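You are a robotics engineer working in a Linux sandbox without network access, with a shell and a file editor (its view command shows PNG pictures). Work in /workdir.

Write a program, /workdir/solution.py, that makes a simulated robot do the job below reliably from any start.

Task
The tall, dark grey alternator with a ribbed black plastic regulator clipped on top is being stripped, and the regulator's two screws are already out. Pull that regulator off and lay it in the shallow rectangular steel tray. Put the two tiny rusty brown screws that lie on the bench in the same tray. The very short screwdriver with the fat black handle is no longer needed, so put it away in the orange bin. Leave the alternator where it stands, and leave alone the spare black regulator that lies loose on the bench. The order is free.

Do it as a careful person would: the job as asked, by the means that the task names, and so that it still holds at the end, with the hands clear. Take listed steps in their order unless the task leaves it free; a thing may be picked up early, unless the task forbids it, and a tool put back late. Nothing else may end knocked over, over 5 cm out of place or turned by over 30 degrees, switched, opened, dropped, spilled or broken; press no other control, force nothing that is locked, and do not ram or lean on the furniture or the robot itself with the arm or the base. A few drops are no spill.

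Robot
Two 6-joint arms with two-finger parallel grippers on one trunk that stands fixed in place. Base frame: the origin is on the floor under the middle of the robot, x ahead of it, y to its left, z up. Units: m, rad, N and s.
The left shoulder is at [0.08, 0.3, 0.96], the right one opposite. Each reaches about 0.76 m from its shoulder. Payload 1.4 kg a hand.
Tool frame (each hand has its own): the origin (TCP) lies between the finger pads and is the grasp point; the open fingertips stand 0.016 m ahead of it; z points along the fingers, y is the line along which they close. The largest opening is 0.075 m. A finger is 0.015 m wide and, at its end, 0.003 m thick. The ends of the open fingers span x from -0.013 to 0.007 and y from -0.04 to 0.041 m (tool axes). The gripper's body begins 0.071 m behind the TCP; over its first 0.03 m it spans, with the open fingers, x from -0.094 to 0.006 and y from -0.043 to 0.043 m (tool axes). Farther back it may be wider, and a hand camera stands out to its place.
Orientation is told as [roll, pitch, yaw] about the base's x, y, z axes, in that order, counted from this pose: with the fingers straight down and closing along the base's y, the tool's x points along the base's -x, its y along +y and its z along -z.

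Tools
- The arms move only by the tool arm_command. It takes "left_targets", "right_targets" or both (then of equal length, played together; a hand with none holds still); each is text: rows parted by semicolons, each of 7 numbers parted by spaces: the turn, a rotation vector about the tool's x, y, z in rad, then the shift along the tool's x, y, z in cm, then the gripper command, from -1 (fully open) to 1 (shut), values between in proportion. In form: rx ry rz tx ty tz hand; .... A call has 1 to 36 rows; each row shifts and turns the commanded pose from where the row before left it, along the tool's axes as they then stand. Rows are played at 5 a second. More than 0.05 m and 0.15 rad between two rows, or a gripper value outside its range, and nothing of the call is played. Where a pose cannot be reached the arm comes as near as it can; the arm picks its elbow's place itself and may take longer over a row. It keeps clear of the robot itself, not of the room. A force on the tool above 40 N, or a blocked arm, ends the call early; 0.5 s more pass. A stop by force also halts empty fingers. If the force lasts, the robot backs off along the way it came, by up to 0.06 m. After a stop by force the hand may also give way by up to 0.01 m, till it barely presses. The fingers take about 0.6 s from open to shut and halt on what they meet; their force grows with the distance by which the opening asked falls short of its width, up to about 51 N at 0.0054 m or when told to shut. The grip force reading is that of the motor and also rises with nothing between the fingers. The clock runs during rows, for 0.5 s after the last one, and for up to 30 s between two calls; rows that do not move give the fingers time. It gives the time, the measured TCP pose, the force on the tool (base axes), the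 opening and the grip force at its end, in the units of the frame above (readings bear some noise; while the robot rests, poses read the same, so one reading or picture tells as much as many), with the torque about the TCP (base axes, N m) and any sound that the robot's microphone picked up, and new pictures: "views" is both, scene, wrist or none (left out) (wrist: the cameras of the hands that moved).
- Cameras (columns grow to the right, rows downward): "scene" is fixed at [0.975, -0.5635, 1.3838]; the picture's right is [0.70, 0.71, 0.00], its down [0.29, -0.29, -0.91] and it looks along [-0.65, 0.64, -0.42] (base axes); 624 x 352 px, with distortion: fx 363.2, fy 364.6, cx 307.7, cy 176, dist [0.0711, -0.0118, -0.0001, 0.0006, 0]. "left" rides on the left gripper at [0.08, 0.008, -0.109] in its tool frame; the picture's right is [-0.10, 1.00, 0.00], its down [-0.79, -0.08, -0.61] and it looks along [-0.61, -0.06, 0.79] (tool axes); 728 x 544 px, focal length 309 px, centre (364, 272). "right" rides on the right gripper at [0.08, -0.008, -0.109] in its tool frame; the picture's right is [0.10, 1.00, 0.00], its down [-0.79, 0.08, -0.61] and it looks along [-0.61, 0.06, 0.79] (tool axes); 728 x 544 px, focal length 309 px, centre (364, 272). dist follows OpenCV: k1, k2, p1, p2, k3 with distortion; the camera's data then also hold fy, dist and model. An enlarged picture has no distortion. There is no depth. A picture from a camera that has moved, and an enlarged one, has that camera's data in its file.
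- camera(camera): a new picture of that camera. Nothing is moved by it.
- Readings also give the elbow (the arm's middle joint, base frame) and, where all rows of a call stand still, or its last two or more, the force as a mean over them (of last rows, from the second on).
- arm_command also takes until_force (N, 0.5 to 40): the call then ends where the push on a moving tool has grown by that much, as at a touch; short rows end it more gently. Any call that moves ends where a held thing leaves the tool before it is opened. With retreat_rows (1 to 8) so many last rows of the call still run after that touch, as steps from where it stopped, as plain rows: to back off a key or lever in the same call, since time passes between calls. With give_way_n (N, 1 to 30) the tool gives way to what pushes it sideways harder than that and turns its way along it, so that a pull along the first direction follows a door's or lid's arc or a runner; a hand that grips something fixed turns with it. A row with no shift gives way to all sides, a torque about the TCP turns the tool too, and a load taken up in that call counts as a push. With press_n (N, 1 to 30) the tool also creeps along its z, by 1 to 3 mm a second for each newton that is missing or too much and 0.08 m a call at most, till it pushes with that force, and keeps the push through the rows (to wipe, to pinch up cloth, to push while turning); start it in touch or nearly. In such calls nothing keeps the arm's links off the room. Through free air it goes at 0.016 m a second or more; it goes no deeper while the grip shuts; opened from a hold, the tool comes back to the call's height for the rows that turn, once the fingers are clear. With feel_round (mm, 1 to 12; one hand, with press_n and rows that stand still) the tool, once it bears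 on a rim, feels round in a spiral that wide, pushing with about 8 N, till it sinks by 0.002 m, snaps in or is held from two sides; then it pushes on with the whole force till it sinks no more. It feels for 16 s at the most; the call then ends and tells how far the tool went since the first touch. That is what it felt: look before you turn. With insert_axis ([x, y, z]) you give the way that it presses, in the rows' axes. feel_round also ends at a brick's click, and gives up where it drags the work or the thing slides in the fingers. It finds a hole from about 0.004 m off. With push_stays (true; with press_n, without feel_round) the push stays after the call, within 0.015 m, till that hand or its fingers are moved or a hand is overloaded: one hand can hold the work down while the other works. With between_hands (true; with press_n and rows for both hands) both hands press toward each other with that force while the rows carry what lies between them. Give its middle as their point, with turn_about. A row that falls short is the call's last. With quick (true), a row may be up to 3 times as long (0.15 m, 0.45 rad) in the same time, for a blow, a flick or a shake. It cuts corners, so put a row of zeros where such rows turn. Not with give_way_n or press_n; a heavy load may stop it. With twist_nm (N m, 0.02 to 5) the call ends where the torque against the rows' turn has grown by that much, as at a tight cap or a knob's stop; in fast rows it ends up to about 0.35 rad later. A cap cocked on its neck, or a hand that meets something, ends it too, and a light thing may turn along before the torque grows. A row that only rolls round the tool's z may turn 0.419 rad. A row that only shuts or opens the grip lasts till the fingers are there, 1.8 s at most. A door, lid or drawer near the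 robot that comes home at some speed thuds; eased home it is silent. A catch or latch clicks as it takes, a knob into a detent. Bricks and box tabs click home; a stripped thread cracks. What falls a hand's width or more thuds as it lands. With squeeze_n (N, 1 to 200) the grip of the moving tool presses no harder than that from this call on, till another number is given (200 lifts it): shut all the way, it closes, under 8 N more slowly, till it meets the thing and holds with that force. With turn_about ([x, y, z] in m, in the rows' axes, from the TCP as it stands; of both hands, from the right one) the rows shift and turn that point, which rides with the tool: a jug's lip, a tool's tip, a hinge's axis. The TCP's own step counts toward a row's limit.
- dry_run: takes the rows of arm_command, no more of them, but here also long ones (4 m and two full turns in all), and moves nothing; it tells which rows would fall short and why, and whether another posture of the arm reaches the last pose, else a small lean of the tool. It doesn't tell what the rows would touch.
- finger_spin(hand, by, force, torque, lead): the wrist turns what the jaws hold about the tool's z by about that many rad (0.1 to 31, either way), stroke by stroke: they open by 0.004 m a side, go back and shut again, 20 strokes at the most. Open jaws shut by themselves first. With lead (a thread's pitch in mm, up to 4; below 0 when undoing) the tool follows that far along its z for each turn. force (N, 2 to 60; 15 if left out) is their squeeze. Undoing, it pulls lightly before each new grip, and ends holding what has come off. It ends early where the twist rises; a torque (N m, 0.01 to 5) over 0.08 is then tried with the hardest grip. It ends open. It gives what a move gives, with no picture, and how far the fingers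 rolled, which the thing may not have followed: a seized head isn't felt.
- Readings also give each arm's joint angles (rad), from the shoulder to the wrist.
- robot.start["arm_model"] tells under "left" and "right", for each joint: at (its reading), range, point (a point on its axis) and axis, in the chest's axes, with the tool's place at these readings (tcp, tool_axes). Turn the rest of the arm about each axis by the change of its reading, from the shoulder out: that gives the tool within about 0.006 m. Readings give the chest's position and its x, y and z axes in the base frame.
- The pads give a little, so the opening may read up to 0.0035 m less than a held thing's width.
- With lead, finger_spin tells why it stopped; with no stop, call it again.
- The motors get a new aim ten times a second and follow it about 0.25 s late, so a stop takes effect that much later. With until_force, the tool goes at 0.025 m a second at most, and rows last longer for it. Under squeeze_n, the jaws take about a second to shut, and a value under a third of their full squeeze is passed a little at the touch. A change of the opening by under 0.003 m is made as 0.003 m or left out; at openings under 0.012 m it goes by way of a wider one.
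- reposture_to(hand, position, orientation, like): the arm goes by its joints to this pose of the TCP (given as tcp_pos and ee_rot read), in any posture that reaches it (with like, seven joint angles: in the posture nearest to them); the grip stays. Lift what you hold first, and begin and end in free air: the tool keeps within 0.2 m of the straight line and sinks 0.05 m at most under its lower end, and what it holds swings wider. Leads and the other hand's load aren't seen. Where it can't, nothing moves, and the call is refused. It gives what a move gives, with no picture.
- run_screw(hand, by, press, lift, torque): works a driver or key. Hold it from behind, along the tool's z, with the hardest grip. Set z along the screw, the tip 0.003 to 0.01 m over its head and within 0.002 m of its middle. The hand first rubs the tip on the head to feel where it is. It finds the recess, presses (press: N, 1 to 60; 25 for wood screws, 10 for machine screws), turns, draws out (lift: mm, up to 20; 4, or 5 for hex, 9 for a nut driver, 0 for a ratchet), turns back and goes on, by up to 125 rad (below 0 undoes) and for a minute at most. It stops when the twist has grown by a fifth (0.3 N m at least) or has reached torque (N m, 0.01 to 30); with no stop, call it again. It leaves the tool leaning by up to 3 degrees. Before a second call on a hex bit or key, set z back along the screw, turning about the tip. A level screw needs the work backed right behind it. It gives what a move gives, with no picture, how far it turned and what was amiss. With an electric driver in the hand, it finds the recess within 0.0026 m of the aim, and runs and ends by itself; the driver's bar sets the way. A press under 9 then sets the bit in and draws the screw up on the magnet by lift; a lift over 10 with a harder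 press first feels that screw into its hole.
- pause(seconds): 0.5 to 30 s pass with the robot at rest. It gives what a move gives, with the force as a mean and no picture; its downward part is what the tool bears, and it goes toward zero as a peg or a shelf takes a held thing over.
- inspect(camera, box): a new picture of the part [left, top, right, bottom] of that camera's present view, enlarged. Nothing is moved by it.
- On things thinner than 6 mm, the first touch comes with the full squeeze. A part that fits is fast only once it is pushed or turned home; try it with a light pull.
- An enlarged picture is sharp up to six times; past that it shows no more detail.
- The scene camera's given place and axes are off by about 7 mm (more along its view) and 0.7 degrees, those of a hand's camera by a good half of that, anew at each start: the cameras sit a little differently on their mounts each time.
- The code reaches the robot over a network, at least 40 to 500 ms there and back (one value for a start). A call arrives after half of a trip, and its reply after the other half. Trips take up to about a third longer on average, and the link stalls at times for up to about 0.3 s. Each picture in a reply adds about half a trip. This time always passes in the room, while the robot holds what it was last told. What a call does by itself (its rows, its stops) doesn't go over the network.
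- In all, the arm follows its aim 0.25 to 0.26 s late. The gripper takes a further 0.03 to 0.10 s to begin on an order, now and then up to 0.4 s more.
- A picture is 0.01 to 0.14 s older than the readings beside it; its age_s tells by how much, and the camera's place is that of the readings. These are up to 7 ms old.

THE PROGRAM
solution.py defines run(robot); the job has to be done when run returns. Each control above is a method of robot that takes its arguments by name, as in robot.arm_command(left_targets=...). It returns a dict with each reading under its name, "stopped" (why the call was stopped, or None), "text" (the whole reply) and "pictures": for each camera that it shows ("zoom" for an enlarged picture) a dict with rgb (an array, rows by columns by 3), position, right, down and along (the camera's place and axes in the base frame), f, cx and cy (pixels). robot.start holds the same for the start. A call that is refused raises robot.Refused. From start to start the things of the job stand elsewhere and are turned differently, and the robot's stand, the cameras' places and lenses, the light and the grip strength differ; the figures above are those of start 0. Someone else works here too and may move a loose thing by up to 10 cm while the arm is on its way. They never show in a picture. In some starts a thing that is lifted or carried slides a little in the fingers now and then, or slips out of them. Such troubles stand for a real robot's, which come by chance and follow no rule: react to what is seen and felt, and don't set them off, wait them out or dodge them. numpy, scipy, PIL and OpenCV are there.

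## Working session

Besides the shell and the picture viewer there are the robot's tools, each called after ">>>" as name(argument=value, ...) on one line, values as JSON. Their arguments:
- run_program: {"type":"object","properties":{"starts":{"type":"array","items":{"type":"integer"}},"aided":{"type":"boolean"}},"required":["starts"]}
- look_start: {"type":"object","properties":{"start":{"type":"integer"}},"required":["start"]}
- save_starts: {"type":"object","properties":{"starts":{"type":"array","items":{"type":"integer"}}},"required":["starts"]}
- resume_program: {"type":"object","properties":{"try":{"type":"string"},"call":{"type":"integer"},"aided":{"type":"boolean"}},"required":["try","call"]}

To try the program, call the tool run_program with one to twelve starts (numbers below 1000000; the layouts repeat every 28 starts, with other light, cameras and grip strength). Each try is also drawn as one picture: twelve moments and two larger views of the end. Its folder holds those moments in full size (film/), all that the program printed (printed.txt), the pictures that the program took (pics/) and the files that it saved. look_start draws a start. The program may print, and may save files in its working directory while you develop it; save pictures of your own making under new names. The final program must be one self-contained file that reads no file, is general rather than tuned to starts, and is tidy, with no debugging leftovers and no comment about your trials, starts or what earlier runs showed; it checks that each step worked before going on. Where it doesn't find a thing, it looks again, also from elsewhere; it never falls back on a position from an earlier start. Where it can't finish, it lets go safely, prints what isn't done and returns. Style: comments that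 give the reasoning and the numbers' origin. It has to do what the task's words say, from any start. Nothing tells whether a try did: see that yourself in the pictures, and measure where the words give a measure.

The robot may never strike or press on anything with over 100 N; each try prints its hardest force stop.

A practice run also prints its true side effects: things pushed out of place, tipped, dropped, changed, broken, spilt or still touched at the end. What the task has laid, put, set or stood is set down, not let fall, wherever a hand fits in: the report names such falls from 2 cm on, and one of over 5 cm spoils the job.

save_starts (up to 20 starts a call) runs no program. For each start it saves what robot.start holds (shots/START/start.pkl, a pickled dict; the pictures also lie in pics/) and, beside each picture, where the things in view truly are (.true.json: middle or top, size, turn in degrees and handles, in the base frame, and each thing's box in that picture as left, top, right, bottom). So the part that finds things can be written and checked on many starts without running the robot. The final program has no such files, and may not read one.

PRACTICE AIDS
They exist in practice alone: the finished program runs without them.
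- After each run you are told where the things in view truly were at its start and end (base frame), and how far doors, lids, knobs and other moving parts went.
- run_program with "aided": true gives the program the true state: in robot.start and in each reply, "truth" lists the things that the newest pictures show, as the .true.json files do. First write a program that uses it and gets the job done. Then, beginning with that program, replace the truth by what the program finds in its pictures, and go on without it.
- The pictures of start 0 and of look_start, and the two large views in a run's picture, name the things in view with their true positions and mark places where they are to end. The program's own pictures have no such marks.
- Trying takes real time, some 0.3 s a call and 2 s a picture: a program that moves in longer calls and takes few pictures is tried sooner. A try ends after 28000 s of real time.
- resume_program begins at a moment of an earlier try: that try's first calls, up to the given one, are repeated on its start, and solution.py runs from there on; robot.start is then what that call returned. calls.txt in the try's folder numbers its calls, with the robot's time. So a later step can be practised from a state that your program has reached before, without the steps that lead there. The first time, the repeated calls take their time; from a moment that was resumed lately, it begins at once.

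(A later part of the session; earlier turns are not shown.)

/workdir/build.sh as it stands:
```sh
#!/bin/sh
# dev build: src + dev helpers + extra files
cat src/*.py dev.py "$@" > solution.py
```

```bash
cd /workdir && cat src/g_things.py
```

```text
# ---------------------------------------------------------------- finding things
# Shapes are in mm, as measured in calibrated hand pictures.

def mirrored(half):
    return list(half) + [(x, -y, z) for x, y, z in half[::-1]]


def arc(x, y, z, radius, first, last):
    return [(x + radius * np.cos(a), y + radius * np.sin(a), z)
            for a in np.linspace(first, last, 1 + int((last - first) / 15)) * DEG]


def rim(length, width, corner):
    x, y = length / 2 - corner, width / 2 - corner
    loop = mirrored(arc(x, y, 0, corner, 0, 90) + arc(-x, y, 0, corner, 90, 180))
    return loop + loop[:1]


def block(length, width, bottom, top):
    """Points all over a block about the origin."""
    ends = [(-length / 2, length / 2, -width / 2, width / 2, z) for z in (bottom, top)]
    return filled(wedge(*ends), 8) * MM


def alike(pose, other, tolerance):
    """A turn counts by how far it moves a point 50 mm from the origin."""
    return max(distance(pose[:3], other[:3]), 0.05 * abs(wrap(pose[3] - other[3]))) < tolerance


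def around(point, radius=0.16):
    """An area that still holds a thing after someone has moved it by 10 cm."""
    return point[:2] - radius, point[:2] + radius


def showing(views, pose):
    """The nearest few views that have this place in sight."""
    spots = pose[:3] + grid((-0.03, 0, 0.03), (-0.03, 0, 0.03), (0,))
    views = [view for view in views if view.sees(spots).mean() > 0.3]
    return sorted(views, key=lambda v: distance(v.place, pose[:3]) - v.sees(spots).mean())[:5]


def colour_at(views, points):
    """The usual colour that the views show at these points."""
    seen = [sample(v.rgb, v.pixels(points))[v.sees(points) > 0.5] for v in views]
    return np.median(np.concatenate(seen + [[(128, 128, 128)]]), 0)


class Thing:
    """Something to be found. Its least rating lies between what it gets and what clutter gets."""
    posts = ()  # upright cylinders that it takes up: x, y, radius, bottom and top over the bench
    period = np.pi  # it looks the same after this turn
    chart_step = 2 * MM

    def candidates(self, views, chart, room, last):
        """Poses with their ratings: a sweep over all places and yaws, then a fit of the best."""
        guesses = self.sweep(views, chart, room.bench + self.height) + ([] if last is None else [last])
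        found = []
        for pose in guesses:
            best = showing([view for view in views if not room.hidden(view.place, pose, 0.012)], pose)
            if best:
                pose, rating = self.fit(best, pose)
                found.append((pose, rating - self.doubt(pose, room)))
        return found

    def doubt(self, pose, room):
        """What speaks against this pose, as so much less rating."""
        return 0

    def rated(self, views, area, room):
        """The poses in this area at which the thing may be with their ratings, the best first."""
        last, found = room.poses.get(self), []
        for pose, rating in self.candidates(views, Chart(*area, self.chart_step), room, last):
            ahead = 0 if last is None else last[3]
            pose = posed(pose, ahead + wrap(pose[3] - ahead, self.period), *pose[4:])
            # Where it was before, less proof will do.
            unmoved = last is not None and alike(pose, last, 0.012)
            if room.inland(pose) > -0.015:
                found.append((rating * (1.5 if unmoved else 1), pose))
        found.sort(key=lambda entry: -entry[0])
        log('  find', self.name, len(views), ' | '.join('%.2f %s %s' % (r, np.round(p[:3] * 1e3).astype(int), np.round(p[3:] / DEG).astype(int)) for r, p in found[:3]))
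        return found

    def find(self, views, area, room, proof=1.0):
        return [pose for rating, pose in self.rated(views, area, room)
                if rating > proof * self.least_rating]


class EdgedThing(Thing):
    """A thing that is known by its edges and by a colour."""
    least_rating = 0.15
    attitudes, yaw_step = [(0, 0, 0)], 4 * DEG  # the sweep's rise in mm, pitch and roll in degrees
    steps = posed((2 * MM, 2 * MM, 0), 2 * DEG)  # how the fit moves it

    def sweep(self, views, chart, z):
        field = functools.cache(lambda level: chart.edges(views, z + level))

        def rate(pose):
            points = placed(self.outline.points, pose)
            tx, ty, tz = turned(self.outline.tangents, pose).T
            levels = np.round((points[:, 2] - z) / 0.006) * 0.006
            weights = np.array([tx * tx - ty * ty, -2 * tx * ty])  # 0 for upright edges
            return sum(chart.correlate(field(level)[..., i], points[levels == level],
                                       weights[i, levels == level])
                       for level in set(levels[np.abs(tz) < 0.9]) for i in (0, 1))

        guesses = []
        for rise, pitch, roll in self.attitudes:
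            poses = [posed((0, 0, z + rise * MM), yaw, pitch * DEG, roll * DEG)
                     for yaw in np.arange(0, self.period, self.yaw_step)]
            guesses += [pose for pose in chart.best_poses(rate, poses, 30) if self.has_colour(
                showing(views, pose), pose)][:2 + 3 // len(self.attitudes)]
        return guesses

    def fit(self, views, pose):
        """The nearest pose whose edges lie on those in the pictures, and how well they do."""
        for blur in (2, 1):
            pose, rating = climb(lambda p: self.outline.match(views, p, blur), pose,
                                 self.steps * blur / 2, 3)
        # Stripes and clutter match just as well a little to the side; the thing itself does not.
        aside = [posed(point, *pose[3:]) for point in placed(grid((-7, 7), (-7, 7), (0,)) * MM, pose)]
        return pose, rating - max(0, self.outline.match(views, aside, 1).mean())


class Container(EdgedThing):
    """Known by the outer and the inner edge of its rim."""
    floor = 0.003  # over the bench

    def __init__(self, name, length, width, height, wall, corner, has_colour):
        rims = [rim(length - 2 * d, width - 2 * d, max(0, corner - d)) for d in (0, wall)]
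        self.outline = Outline([np.array(line) * MM for line in rims], 4 * MM)
        self.name, self.has_colour = name, has_colour
        self.size, self.height = np.array([length, width]) * MM, height * MM

    def way_in(self, stance):
        return raised(stance, self.height + CLEAR + DROOP)


def is_black(views, points):
    colour = colour_at(views, points)
    return colour.max() < 130 and np.ptp(colour) < 30


def is_grey(views, pose):
    colour = colour_at(views, placed(grid((-50, 0, 50), (-30, 0, 30), (0,)) * MM, pose))
    return colour.min() > 0.65 * colour.max()


def is_orange(views, pose):
    red, green, blue = colour_at(views, placed(grid((-60, 0, 60), (-30, 0, 30), (0,)) * MM, pose))
    return red > 2 * blue and green > 1.3 * blue and green > 0.3 * red


TRAY = Container("steel tray", 149, 100, 21, 2, 10, is_grey)
BIN = Container("orange bin", 166, 99, 68, 2.5, 0, is_orange)


# ---------------------------------------------------------------- the parts to be put away

class Part(Thing):
    """A thing to be picked up. It has: body, points all over it; grips, each an opening of the
    fingers and points on it that they may go round, the best grip first; widths, what a good grip
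    may read; box, where it belongs; and places, the options (cost, x, y, heading) for its middle
    in that box."""
    squeeze = 200  # N: no limit
    depth = 0.007  # the fingertips go so far past the point of the grip
    most_tip = 30 * DEG  # so far from level it may be laid down
    lift_speed = 0.05

    def grasps(self, pose, points, bearing):
        """Options (cost, stance) across the long axis; a loose thing lines up as the jaws shut.
        Tilted, the fingers get in between a thing and a wall."""
        options = []
        for flip, askew, tilt in grid((0, 180), np.arange(-40, 41, 10), np.arange(-30, 31, 15)) * DEG:
            heading, roll = wrap(pose[3] + flip + askew), np.cos(flip) * pose[5] + tilt
            if abs(wrap(heading - bearing)) < 110 * DEG:
                cost = 0.03 * abs(askew) + 0.01 * abs(tilt) + 0.004 * abs(roll)
                options += [(cost + 0.01 * abs(lean - 30 * DEG) + 0.2 * distance(point, points.mean(0)),
                             backed_off(posed(at, heading, lean, roll), -self.depth))
                            for point, at in zip(points, placed(points, pose))
                            for lean in np.arange(6, 63, 4) * DEG]
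        return options

    def way_in(self, stance):
        """Along the fingers, but flat ones too come from a little above."""
        along = tool_axes(posed(stance, stance[3], min(stance[4], 72 * DEG), stance[5]))[:, 2]
        return stance - posed(0.04 * along)


class Screw(Part):
    """A 10 mm head on a short shank, known by its colour; it mostly stands on the shank."""
    name, height, least_rating, chart_step = "screw", 0.008, 0.6, MM
    body, posts = block(10, 10, -8, 4), np.array([(0, 0, 6, 0, 16)]) * MM
    grips, widths, squeeze, box = [(0.024, None)], (0.002, 0.014), 30, TRAY
    most_tip = 70 * DEG
    # At the tray's near end, which leaves the rest of it to the regulator.
    places = [(0.1 * abs(x + 0.047) + 0.1 * abs(abs(y) - 0.02) + 0.004 * abs(heading), x, y, heading)
              for x, y, heading in grid(np.arange(-55, -34, 4) * MM, np.arange(-28, 29, 4) * MM,
                                        np.arange(-30, 41, 10) * DEG)]

    @staticmethod
    def rustiness(colours, step):
        """1 where a chart shows a screw's colour: darker and yellower than what is round it, with
        red over green over blue by some 10 % each. Leads, bin and copper are far more vivid."""
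        own = np.log(cv2.GaussianBlur(colours, (0, 0), 1.2 * MM / step) + 8)
        around = np.log(cv2.medianBlur(colours.astype(np.uint8), 2 * round(0.016 / step) + 1) + 8.0)
        red, yellow = own[..., 0] - own[..., 1], own[..., 1] - own[..., 2]
        cues = [(around - own).mean(2) / 0.25, (yellow - around[..., 1] + around[..., 2]) / 0.035,
                (red + 0.01) / 0.03, (0.24 - red) / 0.06, (0.22 - yellow) / 0.06,
                (0.45 - np.ptp(around, axis=2)) / 0.1]
        return np.clip(cues, 0, 1).prod(0)

    def candidates(self, views, chart, room, last):
        """Screw-sized rusty spots, but for those on the other things; lying, it is half as high."""
        return [(pose, rating) for height in (self.height, self.height / 2)
                for pose, rating in self.spots(views, chart, room.bench + height)
                if not room.taken(pose[:2], but=[self])]

    def spots(self, views, chart, z):
        colours, seen = chart.colours(views, z)
        for colour, shown in zip(colours, seen):  # the black fingers are no background
            colour[~shown] = np.median(colour[shown], 0) if shown.any() else 0
        ranges = [np.linalg.norm(chart.xy - view.place[:2], axis=2) for view in views]
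        seen &= np.where(seen, ranges, np.inf).argsort(0).argsort(0) < 4  # the four nearest views
        rust = sum(self.rustiness(colour, chart.step) * shown for colour, shown in zip(colours, seen))
        rust = (rust / min(len(views), 4)).astype(np.float32)
        ring = np.array(arc(0, 0, 0, 13, 0, 345)) * MM
        rating = cv2.GaussianBlur(rust, (0, 0), 2.5 * MM / chart.step)
        rating -= 2 * chart.correlate(rust, ring, 1 / len(ring))
        return [(posed((*chart.xy[i, j], z)), rating[i, j]) for i, j in chart.peaks(rating, 10, 0.006)]

    def grasps(self, pose, points, bearing):
        """From any side; under the alternator's overhang with flat fingers and their very tips."""
        angles = grid(np.arange(-90, 91, 10), np.arange(15, 90, 6), (-25, 0, 25)) * DEG
        return [(0.004 * abs(askew) + 0.006 * lean + 0.01 * abs(tilt),
                 backed_off(posed(pose, bearing + askew, lean, tilt), -0.003 - 0.004 * np.cos(lean)))
                for askew, lean, tilt in angles]


class Lump(Part):
    """Known as a long black lump on a pale ground; x runs along it, either way round."""
    height, blurs = 0.016, (6 * MM, 3 * MM)

    def __init__(self, *sections):
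        """Rounded cross-sections of one half, out to its end: x, half the width, half the height."""
        angles = np.arange(0, 360, 22.5) * DEG
        ring = np.c_[np.cos(angles), np.sin(angles)]
        ring = np.sign(ring) * np.abs(ring) ** 0.85  # a little squarer than a circle
        self.corners = np.array([(end * x, *(point * size)) for x, *size in sections
                                 for end in (-1, 1) for point in ring]) * MM
        length, width = np.ptp(self.corners[:, :2], axis=0) / MM
        self.inside = grid(np.linspace(-0.4, 0.4, 14) * length, (-10, -5, 0, 5, 10), (0,)) * MM
        self.around = Outline([np.array(rim(length + 26, width + 24, 24)) * MM], 3 * MM).points

    def sweep(self, views, chart, z):
        # Inside the lump all views see black, but for one that may have something in its way;
        # on each side of it some view sees the pale ground.
        colours, seen = chart.colours(views, z)
        light = np.sort(np.log(colours.max(3) + 25) * seen, axis=0)[::-1]
        lightest = np.where(seen.any(0), light[0], np.log(125))
        usual = np.where(seen.sum(0) > 2, light[1 % len(views)], lightest)
        patterns = [(usual, self.inside)] + [(lightest, side) for side in np.array_split(self.around, 4)]

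        def rate(pose):
            within, *sides = (chart.correlate(image, turned(points, pose), 1 / len(points))
                              for image, points in patterns)
            return np.min(sides, 0) - within

        return chart.best_poses(rate, grid([0], [0], [z], np.arange(0, np.pi, 8 * DEG), [0], [0]), 10)

    def contrast(self, views, pose, width):
        """At points all round the silhouette: 1 where it is far darker inside than outside."""
        steps = []
        for view in views:
            hull = cv2.convexHull(view.pixels(placed(self.corners, pose)).astype(np.float32))[:, 0]
            hull = np.r_[hull, hull[:1]]
            run = np.r_[0, np.cumsum(np.linalg.norm(np.diff(hull, axis=0), axis=1))]
            loop = np.stack([np.interp(np.arange(60) / 60 * run[-1], run, c) for c in hull.T], 1)
            outward = unit(np.roll(loop, -1, 0) - np.roll(loop, 1, 0)) @ [[0, -1], [1, 0]]
            gaps = width * view.focal / distance(view.place, pose[:3]) * np.array([0.3, 0.65, 1])
            out, inner = (np.log(sample(view.grey, loop + s * gaps[:, None, None] * outward) + 25)
                          for s in (1, -1))
            steps += list(np.tanh(2 * (out - inner)).mean(0)[sample(view.clear, loop) > 0.5])
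        return np.pad(steps, (0, max(0, 45 - len(steps))))  # a glimpse does not count in full

    def fit(self, views, pose):
        for width in self.blurs:
            pose, rating = climb(
                lambda poses: np.array([self.contrast(views, p, width).mean() for p in poses]),
                pose, posed((width / 2, width / 2, 0), width / 0.08), 2)
        return pose, rating


class Screwdriver(Lump):
    """Known by its handle, whose middle is the origin; the thin blade may be at either end."""
    name, least_rating = "screwdriver", 0.45
    body = np.r_[block(62, 26, -16, 16), block(118, 4, -2, 2)]
    posts = np.array([(x, 0, 14 if abs(x) < 30 else 9, 0, 34) for x in range(-54, 55, 12)]) * MM
    grips = [(0.042, grid(np.arange(-12, 13, 6), (-5, 0, 5), (0,)) * MM)]
    widths, depth, box = (0.021, 0.036), 0.011, BIN
    places = [(0.02 * abs(x + 0.015), x, 0, 0) for x in np.arange(-20, 21, 4) * MM]

    def candidates(self, views, chart, room, last):
        """In the bin it is half hidden, and not darker so much as less orange than the ground."""
        found = super().candidates(views, chart, room, last)
        if BIN in room.poses:
            mouth = placed(BIN.outline.points, room.poses[BIN])
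            inside = [view.through(mouth, np.maximum(view.rgb @ np.float32([1.5, 0, -1.5]), 0))
                      for view in views if view.sees(mouth).mean() > 0.5]
            if inside:
                chart = Chart(*around(room.poses[BIN], 0.15), chart.step)
                found += HANDLE.candidates(inside, chart, room, last)
        return found

    def fit(self, views, pose):
        # From some sides it is hidden, or stands against other black things.
        views = sorted(views, key=lambda v: -self.contrast([v], pose, 8 * MM).mean())[:2]
        pose, rating = super().fit(views, pose)
        # Other black things fill a part of this outline; only the handle has no weak stretch.
        weakest = max(np.sort(self.contrast([v], pose, 6 * MM))[:20].mean() for v in views)
        return pose, min(rating, weakest + 0.1)


class Regulator(EdgedThing, Part):
    """The regulator, right way up on the bench or in the tray. The origin is on its body's top,
    where that is widest; x points to its round cap, which goes over the alternator's shaft."""
    name, height, period, least_rating = "regulator", 0.018, 2 * np.pi, 0.27
    steps = posed((2 * MM, 2 * MM, 1.5 * MM), 2 * DEG)
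    posts = np.array([(x, 0, 20, 0, 30) for x in (-8, 15, 40)]) * MM
    grips = [(opening * MM, np.array([point]) * MM)  # by its body, its socket or its cap
             for opening, point in ((58, (2, 0, -5)), (34, (-22, 0, -7)), (48, (47, 0, -8)))]
    widths, box = (0.009, 0.046), TRAY
    places = [(0.1 * abs(x - 0.018) + 0.1 * abs(y) + 0.01 * abs(heading), x, y, heading)
              for x, y, heading in grid(np.arange(-22, 27, 4) * MM, np.arange(-12, 13, 6) * MM,
                                        np.arange(-10, 21, 10) * DEG)]
    edges = [mirrored([(14, 12, 0), (14, 19.3, 0), (0, 21, 0), (-15.3, 11.8, 0), (-15.3, 9.3, 0),
                       (-28, 9.3, 0)]),  # body and socket
             mirrored([(-28, 9.3, 0), (-28, 9.3, -10.5)]),  # the socket's mouth
             mirrored([(11.5, 12, 0.9), (-6.5, 12, 0.9)]),  # the ribbed plate
             arc(44.5, 0, 11.8, 14, 0, 360),  # the cap, and then two metal strips
             *[[(18, y, 6.8), (30, y, 6.8)] for y in (-6.6, -3.8, 3.8, 6.6)]]
    body = np.r_[block(86, 28, -16, 0) + (0.015, 0, 0), block(24, 24, 0, 12) + (0.044, 0, 0),
                 block(12, 60, -16, -12) + (0.024, 0, 0)]  # with its cap and its two ears

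    def __init__(self):
        self.outline = Outline([np.array(line) * MM for line in self.edges], 1.5 * MM)

    def has_colour(self, views, pose):
        return is_black(views, placed(grid((-20, -10, 44), (-5, 5), (0,)) * MM, pose))

    def doubt(self, pose, room):
        """What lay here in the first pictures already is the spare one."""
        views = showing(room.first_views, pose)
        return 1 if views and self.fit(views, pose)[1] > 0.6 * self.least_rating else 0


class MountedRegulator(Regulator):
    """The regulator on the alternator. It is sought at that height, where the spare cannot match."""
    name, height, least_rating, lift_speed = "regulator on the alternator", 0.141, 0.2, 0.025
    posts, doubt, grips, widths = (), Thing.doubt, Regulator.grips[:1], (0.036, 0.046)

    def has_colour(self, views, pose):
        """The alternator's body, under the cap, is about as dark."""
        under = placed(grid((14, 44, 74), (-30, 0, 30), (-100, -70, -40)) * MM, pose)
        return super().has_colour(views, pose) and is_black(views, under)

    def grasps(self, pose, points, bearing):
        """By the body's two sides, as upright as the arm's reach allows."""
        point = placed([(0.008, 0, -0.010)], pose)[0]
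        return [(0.01 * lean, posed(point, wrap(pose[3] + flip), lean, np.cos(flip) * pose[5]))
                for flip, lean in grid((0, 180), np.arange(36, 72, 2)) * DEG]

    def way_in(self, stance):
        """Straight up: the shaft stands 20 mm deep in the cap, and the arm may sag by as much."""
        return raised(stance, 0.048)


class CrookedRegulator(MountedRegulator):
    """If it slips during the pull, its cap comes to lie on top of the shaft."""
    attitudes = [(5, 12, 0)]
    steps = posed((2 * MM, 2 * MM, 1.5 * MM), 2 * DEG, 3 * DEG, 3 * DEG)


class FallenRegulator(Regulator):
    """After a fall it may lean on the tray's rim or on the alternator."""
    name, height, least_rating, steps = "fallen regulator", 0.021, 0.3, CrookedRegulator.steps * 2
    attitudes = [(0, 0, 0), (0, 12, 0), (10, -8, 0), (8, 28, 0)] + [
        (rise, pitch, side * roll) for rise, roll in ((5, 22), (9, 45), (18, 45))
        for pitch in (0, 16) for side in (1, -1)]
    yaw_step, chart_step = 8 * DEG, 3 * MM


class UpturnedRegulator(FallenRegulator):
    """Mostly it lands on its back; the origin is then on its underside."""
    edges = [mirrored([(30, 8, 0), (14, 8, 0), (14, 19, 0), (0, 21, 0), (-17, 11.8, 0)]),  # body
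             mirrored([(-17, 8, -5.5), (-28, 8, -5.5)]),  # socket
             *[arc(43, 0, 2, radius, 0, 360) for radius in (10.5, 14)],  # the hollow cap
             *[arc(24, y, 1.2, radius, 0, 360) for y in (-23, 23) for radius in (3, 6.5)]]  # bushes
    body = (0, 0, -0.016) - Regulator.body * (-1, 1, 1)


class Alternator(Thing):
    """Its pose is that of the regulator on it."""
    # Its drum, which rounds off to the pulley that it stands on; the shaft or cap; the regulator's
    # socket; a lug with its web; and four bolts' bosses.
    posts = np.array([(44.5, 0, radius, bottom, top) for radius, bottom, top in
                      ((67, 34, 148), (61, 28, 34), (54, 23, 28), (32, 0, 23), (30, 148, 156))]
                     + [(-19, 0, 13, 120, 144), (-39, -39.5, 12, 35, 59), (-22, -31, 15, 35, 59)]
                     + [(44.5 + 70 * np.cos(a), 70 * np.sin(a), 8, 44, 100)
                        for a in np.arange(29, 360, 90) * DEG]) * MM


ALTERNATOR, SCREWS = Alternator(), (Screw(), Screw())
HANDLE, SCREWDRIVER = (kind((25, 13, 15), (33, 7, 8)) for kind in (Lump, Screwdriver))
SEATED, CROOKED = MountedRegulator(), CrookedRegulator()
REGULATOR, UPTURNED, FALLEN = LOOSE = Regulator(), UpturnedRegulator(), FallenRegulator()
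```

```bash
cd /workdir && cat src/i_job.py; cat dev.py; cat exp_res.py exp_slip.py
```

```text
# ---------------------------------------------------------------- the job

WHOLE_BENCH = (0.25, -0.6), (0.8, 0.6)  # all that the arms can reach
SPARE = 0.010  # the fingers open by so much to let go
ATTEMPTS = 8  # rounds of looking and acting for one part; the screwdriver needs three at best


def bearing(hand, point):
    return np.arctan2(*(point[:2] - hand.chain.shoulder[:2])[::-1])


class Load:
    """What a hand holds, as points from its fingertips in the tool's axes."""

    def __init__(self, part, body, pose, stance):
        """The jaws have lined the thing up with themselves and centred it, but left its pitch."""
        axes, ahead = tool_axes(stance), np.sign(np.cos(pose[3] - stance[3]))
        self.part, self.flip = part, np.arccos(ahead)
        self.lean = stance[4] - ahead * pose[4]  # at which it is level
        self.origin = (pose[:3] - stance[:3]) @ axes * (1, 0, 1)
        lined_up = posed(pose, stance[3] + self.flip, pose[4], ahead * stance[5])
        self.points = self.origin + turned(body, lined_up) @ axes
        self.middle = self.points.mean(0)

    def resting(self, x, y, floor, heading, lean):
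        """The stance in which it rests on this floor with its middle at x, y."""
        axes = tool_axes(posed((x, y, floor), heading, lean))
        xy = (x, y) - axes[:2] @ self.middle
        return posed((*xy, floor - (self.points @ axes[2]).min()), heading, lean)

    def pose_below(self, stance, bench):
        xy = stance[:2] + tool_axes(stance)[:2] @ self.origin
        return posed((*xy, bench + self.part.height), stance[3] + self.flip)


class Job:
    def __init__(self, robot):
        self.hands = [Hand(robot, side) for side in ("left", "right")]
        self.room = None
        self.laid = set()  # the parts that were set down where they belong and not touched since
        self.mishaps = 0

    def prepare(self):
        """Look over the bench, calibrate the arms on it, and note where things seem to be."""
        for hand in self.hands:  # up and back from the bench's edge first
            hand.move(posed((0.33, hand.stance[1], hand.chain.points[1, 2] + 0.02), 0, 10 * DEG))
        shots = {hand: survey(hand) for hand in self.hands}
        for hand in self.hands:
            hand.find_fingers(shots[hand])
        spots = calibrate(self.hands, [(hand, *shot) for hand in self.hands for shot in shots[hand]])
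        for hand in self.hands:
            grey = colour_at([hand.view(*shot) for shot in shots[hand]], spots)
            # No channel is dimmed, so that overexposed white stays white.
            hand.balance, hand.home = grey.max() / grey, hand.stance
        self.room = Room(spots, [hand.view(*shot) for hand in self.hands for shot in shots[hand]])
        log('bench %.4f' % self.room.bench)
        for thing in (TRAY, BIN, SEATED, SCREWDRIVER, *SCREWS):
            found = thing.find(self.room.views, WHOLE_BENCH, self.room, proof=0.7)
            if found:
                self.room.note(thing, found[0])
        for thing in (SEATED, BIN, TRAY):  # the hands do not go down before these are known
            if thing not in self.room.poses:
                self.locate(thing)

    # ------------------------------------------------------------ moving

    def hand_for(self, point):
        """The hand that holds something, or else the nearer one; the one on the tray's side
        counts as 12 cm nearer, since most of the work is its own."""
        tray = self.room.poses.get(TRAY, np.zeros(3))
        return min(self.hands, key=lambda hand: (
            hand.load is None,
            distance(hand.chain.shoulder, point[:3]) - 0.12 * (hand.chain.shoulder[1] * tray[1] > 0)))

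    @staticmethod
    def shape(hand, opening=0):
        points = gripper_points(max(opening, hand.reading.opening))
        return points if hand.load is None else np.r_[points, hand.load.points]

    def check_hold(self, hand, stopped):
        if hand.load is not None and stopped:
            hand.set_opening(0)  # time for the fingers to shut, if they are empty
        if hand.load is not None and hand.reading.opening < 0.0015:
            load, hand.load = hand.load, None
            self.room.poses[load.part] = load.pose_below(hand.stance, self.room.bench)
            raise Trouble(f"the {load.part.name} slipped out of the fingers")

    def step(self, hand, stance, speed):
        stopped = hand.move(stance, speed)["stopped"]
        log('   step', hand.side, np.r_[stance[:3] * 1e3, stance[3:] / DEG], (hand.stance - stance)[:3] * 1e3, '%.1f' % (hand.reading.opening * 1e3), hand.reading.force)
        self.check_hold(hand, stopped)
        if stopped:
            raise Trouble(f"the {hand.side} hand was stopped: {stopped}")

    def travel(self, hand, goal):
        for stance in self.room.route(hand, goal, self.shape(hand)):
            self.step(hand, stance, 0.12 if hand.load is None else 0.08)

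    def park(self, but=None):
        for hand in self.hands:
            if hand is not but and hand.load is None and distance(hand.stance[:3], hand.home[:3]) > 0.03:
                self.travel(hand, hand.home)

    def go_in(self, hand, stance, start):
        """From the start of the way in to its end, gently; returns what is missing of it."""
        if distance(hand.stance[:2], start[:2]) > 0.004:
            self.step(hand, start, 0.04)
        # A flat way leads under an overhang, where a few mm of height count: it is crept all along.
        back, stopped = unit(start[:3] - stance[:3]), None
        if back[2] > 0.6:  # friction alone reads up to 15 N
            stopped = hand.move(stance + posed(0.008 * back), 0.04, until_force=18)["stopped"]
        miss = stance[:3] - hand.stance[:3] if stopped else hand.creep(stance)
        self.check_hold(hand, stopped)
        return miss

    # ------------------------------------------------------------ looking

    def look_at(self, point):
        """Pictures of a place from three sides, each as steep as the arm's reach allows. The hand
        stays short of the alternator's shaft: the back of the bench is full of tall things."""
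        room, hand, views = self.room, self.hand_for(point), []
        farthest = room.posts[ALTERNATOR][0][0] if ALTERNATOR in room.posts else room.front + 0.08
        self.park(but=hand)
        for side in np.array([30, 0, -30]) * DEG * np.sign(hand.stance[1] - point[1]):
            heading = bearing(hand, point) - side
            options = [(0.03 * lean + 0.1 * way + 0.02 * abs(askew),
                        backed_off(posed(point, heading + askew, lean), way))
                       for way, askew, lean in grid((0.11, 0.14, 0.18, 0.22),
                                                    np.arange(-20, 21, 10) * DEG,
                                                    np.arange(10, 61, 5) * DEG)]
            options = [(cost + 0.02 * room.hidden(stance[:3] + tool_axes(stance) @ CAMERA, point, -0.006),
                        stance) for cost, stance in options if stance[0] < farthest]
            stance = room.best_stance([hand], options, self.shape(hand, WIDEST),
                                      lambda s: raised(s, -0.025))
            if stance is not None:
                self.travel(hand, stance)
                if hand.load is None and hand.reading.opening < 0.04:  # they are in the view
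                    hand.set_opening(WIDEST)
                views.append(hand.look())
        for box in (TRAY, BIN):
            if views and box in room.poses and distance(room.poses[box][:2], point[:2]) < 0.16:
                for pose in box.find(views, around(room.poses[box], 0.2), room, proof=1.6)[:1]:
                    room.note(box, pose)
        return views

    def spot(self, forms, lead):
        """Look at one place; returns the form of a thing that fits best there, or None."""
        views = self.look_at(lead)
        found = [(rating / form.least_rating, form, pose) for form in forms if views
                 for rating, pose in form.rated(views, around(lead), self.room)]
        proof, form, pose = max(found, key=lambda entry: entry[0], default=(0, None, None))
        if proof < 1:
            return None
        self.room.note(form, pose)
        return form

    def leads(self, forms):
        """Places to look at: where the thing was, where a new look round suggests, and the nooks
        that this does not see into."""
        room = self.room
        yield from [room.poses[form] for form in forms if form in room.poses][:1]
        self.park()
        room.views = [hand.view(*shot) for hand in self.hands if hand.load is None
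                      for shot in survey(hand)]
        yield from forms[0].find(room.views, WHOLE_BENCH, room, proof=0.5)[:2]
        nooks = [room.poses[box][:2] for box in (TRAY, BIN) if box in room.poses]
        if ALTERNATOR in room.poses:
            nooks += list(placed(grid((0.04,), (-0.12, 0.12), (0,)), room.poses[ALTERNATOR])[:, :2])
        for xy in nooks:
            yield np.r_[xy, room.bench + forms[0].height]

    def locate(self, *forms):
        """Find a thing in one of the forms that it may have now; returns that form."""
        for lead in self.leads(forms):
            form = self.spot(forms, lead)
            if form:
                return form
        raise Trouble(f"the {forms[0].name} was not found")

    def locate_regulator(self):
        if REGULATOR not in self.room.poses:
            return self.locate(SEATED)
        form, place = (REGULATOR, REGULATOR) if REGULATOR in self.laid else (CROOKED, SEATED)
        return self.spot([form], self.room.poses[place]) or self.locate(*LOOSE)

    def moved_box(self, view):
        """A container that this view plainly shows in a new place, or None."""
        for box in (TRAY, BIN):
            found = box.find([view], around(self.room.poses[box], 0.2), self.room, proof=2)
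            if found and not alike(found[0], self.room.poses[box], 0.014):
                return box
        return None

    def confirm(self, hand, thing):
        """A last look from the start of the way in: is the thing still there? So flat a view tells
        little of a small thing's distance, so it only corrects the pose sideways."""
        view, pose = hand.look(), self.room.poses[thing]
        if view.place[2] < pose[2] + 0.01:  # behind flat fingers the camera sees nothing of it
            return True
        if isinstance(thing, Container):
            found = thing.find([view], around(pose, 0.2), self.room)
            return bool(found) and alike(found[0], pose, 0.008)
        if self.moved_box(view):
            return False
        if isinstance(thing, (Screw, MountedRegulator)):
            view = hand.zoom(view, pose[:3], 0.05)
        ray = unit(pose[:3] - view.place)
        across = unit(np.cross(ray, UP))
        for seen in thing.find([view], around(pose, 0.08), self.room, proof=0.6):
            miss = seen[:3] - pose[:3]
            if np.linalg.norm(np.cross(miss, ray)) < 0.007 and np.linalg.norm(miss) < 0.02:
                log('   sideways %.1f' % (miss @ across * 1e3))
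                self.room.note(thing, pose + posed(miss @ across * across))
                return True
        return False

    def approach(self, hand, thing, plan, way_in):
        """Go to the start of the way in, and again if things have moved; returns the stance."""
        poses, unmoved = self.room.poses, False
        for _ in range(4):
            self.park(but=hand)
            before, stance = dict(poses), plan()
            if stance is None:
                raise Trouble(f"the {hand.side} hand finds no room at the {thing.name}")
            self.travel(hand, way_in(stance))
            if unmoved or self.confirm(hand, thing):
                return moved_along(stance, before[thing], poses[thing])
            self.locate(thing)
            unmoved = all(alike(before[t], poses[t], 0.008) for t in (thing, TRAY, BIN))
        raise Trouble(f"the {thing.name} does not keep still")

    # ------------------------------------------------------------ picking up and laying down

    def way_in(self, form, stance):
        return (BIN if self.room.holds(BIN, form) else form).way_in(stance)

    def grasp(self, hand, form):
        """The opening and the stance of the grip with the most room, or None."""
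        room, pose, found = self.room, self.room.poses[form], []
        leeway = [ALTERNATOR if isinstance(form, MountedRegulator) else form], 3 * MM
        for rank, (opening, points) in enumerate(form.grips):
            # No wall may come between the fingers, and neither of them below the bench.
            jaws = np.r_[gripper_points(opening), grid((0,), np.linspace(-1, 1, 17) * opening / 2, (0,))]
            options = [(cost, raised(stance, max(0, room.bench - stance[2] + np.abs(
                tool_axes(stance)[2, :2]) @ (0.005, opening / 2))))
                       for cost, stance in form.grasps(pose, points, bearing(hand, pose))]
            stance = room.best_stance([hand], options, jaws, functools.partial(self.way_in, form), *leeway)
            if stance is not None:
                gap = min(room.clearance(stance, jaws, *leeway), CLEAR)
                found.append((gap - 3 * MM * rank, opening, stance))
        return max(found, key=lambda entry: entry[0])[1:] if found else None

    def pick(self, hand, part, form):
        def plan():
            opening, stance = self.grasp(hand, form) or (hand.reading.opening, None)
            hand.set_opening(opening)
            return stance

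        stance = self.approach(hand, form, plan, functools.partial(self.way_in, form))
        top, opening = self.way_in(form, stance), hand.reading.opening
        if np.abs(self.go_in(hand, stance, top)).max() > 0.006:
            trouble = "met something"
        else:
            hand.set_opening(0, squeeze_n=form.squeeze)
            log('  grip %.1f' % (hand.reading.opening * 1e3), hand.reading.force)
            trouble = f"shut to {hand.reading.opening / MM:.1f} mm"
            if form.widths[0] < hand.reading.opening < form.widths[1]:
                hand.load = Load(part, form.body, self.room.poses[form], hand.stance)
                self.room.clear_away(part)
                self.laid.discard(part)
                if self.lift(hand, stance, top, form.lift_speed):
                    return
                hand.load, trouble = None, "could not lift"
            hand.set_opening(opening)
        self.step(hand, top, 0.05)
        raise Trouble(f"the fingers {trouble} at the {form.name}")

    def lift(self, hand, stance, top, speed):
        """Straight up if there is room, as the way in may begin beyond the bench's edge."""
        path = np.linspace(stance, raised(stance, top[2] - stance[2]), 5)
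        gaps = [self.room.clearance(point, self.shape(hand)) for point in path]
        if min(gaps) > min(gaps[0], 0.008) - MM and hand.reaches(path[-1]):
            top = path[-1]
        stopped = hand.move(top, speed)["stopped"]
        log('   lift', (hand.stance - top)[:3] * 1e3, '%.1f' % (hand.reading.opening * 1e3), hand.reading.force)
        self.check_hold(hand, stopped)
        return distance(hand.stance[:3], top[:3]) < 0.022

    def let_go(self, hand, stance, top):
        """Lower the load till it rests, open a little, and draw back."""
        if self.go_in(hand, stance, top)[2] < -0.02:
            self.step(hand, top, 0.05)
            raise Trouble(f"the {hand.load.part.name} met something on its way down")
        self.release(hand, top)

    def release(self, hand, top):
        self.room.note(hand.load.part, hand.load.pose_below(hand.stance, self.room.bench))
        hand.load = None
        hand.set_opening(min(hand.reading.opening + SPARE, WIDEST))
        self.step(hand, top, 0.05)

    def leans(self, load):
        """Options (cost, lean) to lay a load down; at another lean it lands on one end."""
        return [(0.006 * abs(change) / load.part.most_tip, load.lean + change)
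                for change in np.arange(-load.part.most_tip, 16 * DEG, 5 * DEG) if load.lean + change > 0]

    def lay_in(self, hand, box):
        def plan():
            pose, floor = self.room.poses[box], self.room.bench + box.floor
            options = [(cost + more, hand.load.resting(*placed([(x, y, 0)], pose)[0, :2], floor,
                                                       pose[3] + heading, lean))
                       for cost, x, y, heading in hand.load.part.places
                       for more, lean in self.leans(hand.load)]
            shape = self.shape(hand, hand.reading.opening + SPARE)
            for short in (0, 0.005, 0.01):  # where the hand does not fit, it lets go just above
                stance = self.room.best_stance(
                    [hand], [(cost, raised(stance, short)) for cost, stance in options], shape, box.way_in)
                if stance is not None:
                    return stance
            return None

        stance = self.approach(hand, box, plan, box.way_in)
        part = hand.load.part
        self.let_go(hand, stance, box.way_in(stance))
        self.laid.add(part)

    def free_places(self, load, toward):
        """Options (cost, stance) to lay a load on bare bench, well away from its edge."""
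        room, chart, options = self.room, Chart((0.3, -0.3), (0.62, 0.3), 2 * MM), []
        bare = room.bare_bench(chart)
        footprint = grid(np.arange(-15, 40, 3), np.arange(-24, 25, 3), (0,)) * MM
        for heading in np.arange(-50, 51, 10) * DEG:
            covered = 1 - chart.correlate(bare, footprint @ turn([0, 0, -heading]), 1 / len(footprint))
            for i, j in np.argwhere(covered[::2, ::2] < 0.08) * 2:
                point = np.r_[chart.xy[i, j], room.bench]
                inland = room.inland(point)
                if inland > 0.016 and all(outside_box(point, room.poses[box], box.size) > 0
                                          for box in (TRAY, BIN)):
                    cost = (0.05 * covered[i, j] + 0.002 * abs(heading) + 0.3 * max(0, 0.03 - inland)
                            + 0.05 * distance(point[:2], toward[:2]))
                    options += [(cost + 0.01 * abs(lean - load.lean), load.resting(*point, heading, lean))
                                for lean in np.array([26, 32, 38, 44]) * DEG]
        return options

    def lay_on_bench(self, hands, toward):
        """The first hand lays its load where all these hands reach it."""
        hand, part = hands[0], hands[0].load.part
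        for _ in range(3):
            stance = self.room.best_stance(hands, self.free_places(hand.load, toward),
                                           self.shape(hand, part.grips[0][0]), part.way_in)
            if stance is None:
                break
            self.travel(hand, part.way_in(stance))
            moved = self.moved_box(hand.look())
            if not moved:
                return self.let_go(hand, stance, part.way_in(stance))
            self.locate(moved)
        raise Trouble(f"there is no free place for the {part.name}")

    # ------------------------------------------------------------ the steps

    def advance(self, part):
        """Look where the part is and bring it one stage on; True once it is seen in its place."""
        room = self.room
        taker = min(self.hands, key=lambda h: distance(h.chain.shoulder, room.poses[part.box][:3]))
        hand = next((hand for hand in self.hands if hand.load is not None), None)
        if hand is None:
            form = self.locate_regulator() if part is REGULATOR else self.locate(part)
            inside = room.holds(part.box, form)
            if inside and part in self.laid:
                return True
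            pose = room.poses[form]
            near = taker.reaches(posed(pose, bearing(taker, pose), 65 * DEG))
            hand = next((hand for hand in sorted(self.hands, key=lambda h: (h is taker) != near)
                         if self.grasp(hand, form) is not None), None)
            if hand is None:
                if inside:  # it fell in, and where the fingers cannot set it right
                    return True
                raise Trouble(f"no hand gets at the {form.name}")
            self.pick(hand, part, form)
        if hand is taker:
            self.lay_in(hand, part.box)
        else:  # neither arm reaches both ends of the bench
            self.lay_on_bench([hand, taker], room.poses[part.box])
        return False

    def unload(self, hand):
        """Get rid of a load without letting it fall: on bare bench, or else on what is below."""
        try:
            self.lay_on_bench([hand], hand.stance)
        except Trouble:
            if hand.load is not None:
                top = hand.stance
                hand.move(np.r_[top[:2], self.room.bench, top[3:]], 0.025, until_force=15)
                self.release(hand, top)

    def put_away(self, part):
        """Returns None when it is done, or else what stood in the way."""
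        troubles = []
        for _ in range(ATTEMPTS):
            log('==', part.name)
            try:
                if self.advance(part):
                    return None
            except Trouble as trouble:
                log('TROUBLE', trouble)
                self.mishaps += 1
                troubles.append(str(trouble))
                if troubles.count(troubles[-1]) == (4 if "slipped" in troubles[-1] else 2):
                    break
        for hand in self.hands:
            if hand.load is not None:
                self.unload(hand)
        return troubles[-1] if troubles else "it was not seen there"


def run(robot):
    # The screws go first: they lie on the only free strip of the bench, where the screwdriver
    # changes hands and where a falling regulator would hit them.
    parts = (*SCREWS, SCREWDRIVER, REGULATOR)
    job, undone = Job(robot), dict.fromkeys(parts, "it was not begun")
    try:
        job.prepare()
        for _ in range(2):  # after a mishap all is looked over once more
            for part in parts:
                undone[part] = job.put_away(part)
            if not job.mishaps:
                break
        job.park()
    except (Trouble, robot.Refused) as trouble:
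        print(f"Stopped: {trouble}.")
    for part, reason in undone.items():
        if reason:
            print(f"Not done: the {part.name} into the {part.box.name}: {reason}.")
import pickle
np.set_printoptions(linewidth=170,suppress=True,precision=1)
LOGF=[]
def log(*a):
    if not LOGF: LOGF.append(open('log.txt','w'))
    print(*a,file=LOGF[0],flush=True)
def pack(v): return dict(rgb=v.rgb,axes=v.axes,place=v.place,f=v.focal,cx=v.centre[0]+.5,cy=v.centre[1]+.5,clear=v.clear.astype(np.uint8))
def unpack(d):
    v=View(d,d['axes'],d['place']);v.clear=d['clear'].astype(np.float32);return v
def _dev():
    n=[0]
    def wrap_(name):
        f=getattr(Hand,name)
        def g(self,*a,**k):
            v=f(self,*a,**k);n[0]+=1
            pickle.dump(pack(v),open('%s%02d.pkl'%(name,n[0]),'wb'));log('   %s%02d'%(name,n[0]),self.side);return v
        setattr(Hand,name,g)
    wrap_('look');wrap_('zoom')
    ri=Room.__init__
    def init(self,P,views):
        ri(self,P,views);pickle.dump(dict(points=P,bench=self.bench,survey=[pack(v) for v in views],balanced=1),open('data.pkl','wb'))
    Room.__init__=init
if __name__!='__main__': _dev()

# dev: resume harness; res.txt = "start [only-name]"
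_run0=run
def run(robot):
    a=open('/workdir/res.txt').read().split()
    if 'arm_model' not in robot.start: robot.start['arm_model']=pickle.load(open('/workdir/shots/%s/start.pkl'%a[0],'rb'))['arm_model']
    pr=Job.prepare
    def prepare(job):
        for h in job.hands:
            h.move(raised(h.stance,.03)) if h.stance[2]<1.0 else None
            h.set_opening(.075)
        pr(job)
        if 'fallen' in a: job.room.poses[REGULATOR]=job.room.poses[TRAY]+posed((-.03,.04,0))
    Job.prepare=prepare
    if len(a)>1:
        pa=Job.put_away
        Job.put_away=lambda s,p:pa(s,p) if p.name==a[1] else None
    _run0(robot)

# dev: plan.txt lines "name side at_mm [only]" -> let go of that load after so many mm of carrying
def _slip():
    lines=open('/workdir/plan.txt').read().strip().split('\n');open('/workdir/plan.txt','w').write('\n'.join(lines[1:]))
    plan=lines[0].split();print('PLAN',plan);log('PLAN',plan)
    if not plan or plan[0]=='none': return
    name,side,at=plan[0],plan[1],float(plan[2])*MM
    mv=Hand.move;done=[0]
    def move(self,stance,speed=0.12,**o):
        if self.load is not None and self.load.part.name==name and self.side==side and done[0]>=0:
            d=distance(self.stance[:3],stance[:3])
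            if done[0]+d>at:
                r=mv(self,self.stance+(stance-self.stance)*(at-done[0])/d,speed,**o);done[0]=-1
                print('DROP at',self.stance[:3]*1e3);log('DROP at',self.stance[:3]*1e3)
                self.set_opening(min(self.reading.opening+.012,.075));self.robot.pause(seconds=.5)
                return {**r,'stopped':'dev drop'}
            done[0]+=d
        return mv(self,stance,speed,**o)
    Hand.move=move
    if len(plan)>3:
        pa=Job.put_away
        Job.put_away=lambda s,p:pa(s,p) if p.name==name else None
_run=run
def run(robot): _slip();_run(robot)
```

```bash
cd /workdir && ./build.sh && python -c "import ast;ast.parse(open('solution.py').read())" && cat lg.sh sv.py t9.py load.py
```

```text
#!/bin/sh
# brief log: lg.sh RUN_startS
grep -e '==' -e TROUBLE -e STOPPED -e grip -e DROP -e 'find screw' -e 'find regul' -e 'find fallen' runs/$1/log.txt | cut -c1-${2:-100}
# sv.py run cols scale names... : montage of saved views
exec(open('load.py').read())
ims=[]
for n in sys.argv[4:]:
    st,n=n.split(':') if ':' in n else ('*',n);run=glob.glob('runs/%s_start%s'%(sys.argv[1],st))[0]
    f=glob.glob(f'{run}/[lz]oo[km]{n}.pkl')[0];v=unpack(pickle.load(open(f,'rb')))
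    im=draw(v,[],None,gamma=.75);im=cv2.resize(im,(728,544));cv2.putText(im,f[9:-4],(5,25),0,.9,(0,255,255),2);ims.append(im)
mont(ims,int(sys.argv[2]),'v/a.png',float(sys.argv[3]))
exec(open('load.py').read())
def getroom(run):
    d=pickle.load(open(glob.glob(f'runs/{run}')[0]+'/data.pkl','rb'));vs=[unpack(x) for x in d['survey']]
    r=Room.__new__(Room);P=d['points'];r.bench=d['bench'];r.front=np.percentile(P[:,0],2);r.first_views=r.views=vs;r.poses={};r.posts={}
    return r
def looks(run,*ns): return [unpack(pickle.load(open(glob.glob(f'runs/{run}/[lz]oo[km]{n:02d}.pkl')[0],'rb'))) for n in ns]
import glob,pickle,time,sys,json
for f in sorted(glob.glob('/workdir/src/*.py'))+['/workdir/dev.py']: exec(compile(open(f).read(),f,'exec'))
log=print
class Fake: pass
def fake(s=0):
    rb=Fake();rb.start=pickle.load(open(f'/workdir/shots/{s}/start.pkl','rb'));return rb
def ortho(v,pose,xs,ys,z,res,gamma=0.6):
    X,Y=np.meshgrid(np.arange(xs[1],xs[0],-res),np.arange(ys[1],ys[0],-res),indexing='ij')
    P=placed(np.stack([X,Y,0*X+z],-1).reshape(-1,3)*MM,pose).reshape(X.shape+(3,))
    im=(255*(sample(v.rgb,v.pixels(P))/255)**gamma).astype(np.uint8)[...,::-1].copy()
    st=10 if res<0.5 else 50
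    for x in range(-900,900,st):
        r=int((xs[1]-x)/res);c=int((ys[1]-x)/res)
        for y in range(-900,900,st): cv2.circle(im,(int((ys[1]-y)/res),r),1,(0,255,255),-1)
        cv2.putText(im,str(x),(0,r),0,.35,(0,255,255));cv2.putText(im,str(x),(c,10),0,.35,(0,255,255))
    return im
def draw(v,lines,pose,im=None,col=(0,255,0),gamma=.6,flip=True):
    if im is None: im=(255*(v.rgb/255)**gamma).astype(np.uint8)[...,::-1].copy()
    for l in lines:
        px=v.pixels(placed(np.array(l),pose))
        cv2.polylines(im,[np.round(np.clip(px,-2000,2000)*8).astype(np.int32)],False,col,1,cv2.LINE_AA,3)
    return im[::-1,::-1].copy() if flip else im
def mont(ims,cols,out,sc=1):
    H=max(i.shape[0] for i in ims);W=max(i.shape[1] for i in ims)
    ims=[np.pad(i,((0,H-i.shape[0]),(0,W-i.shape[1]),(0,0))) for i in ims]
    while len(ims)%cols: ims.append(ims[0]*0)
    m=np.vstack([np.hstack(ims[i:i+cols]) for i in range(0,len(ims),cols)])
    cv2.imwrite(out,m if sc==1 else cv2.resize(m,None,fx=sc,fy=sc,interpolation=cv2.INTER_AREA))
```

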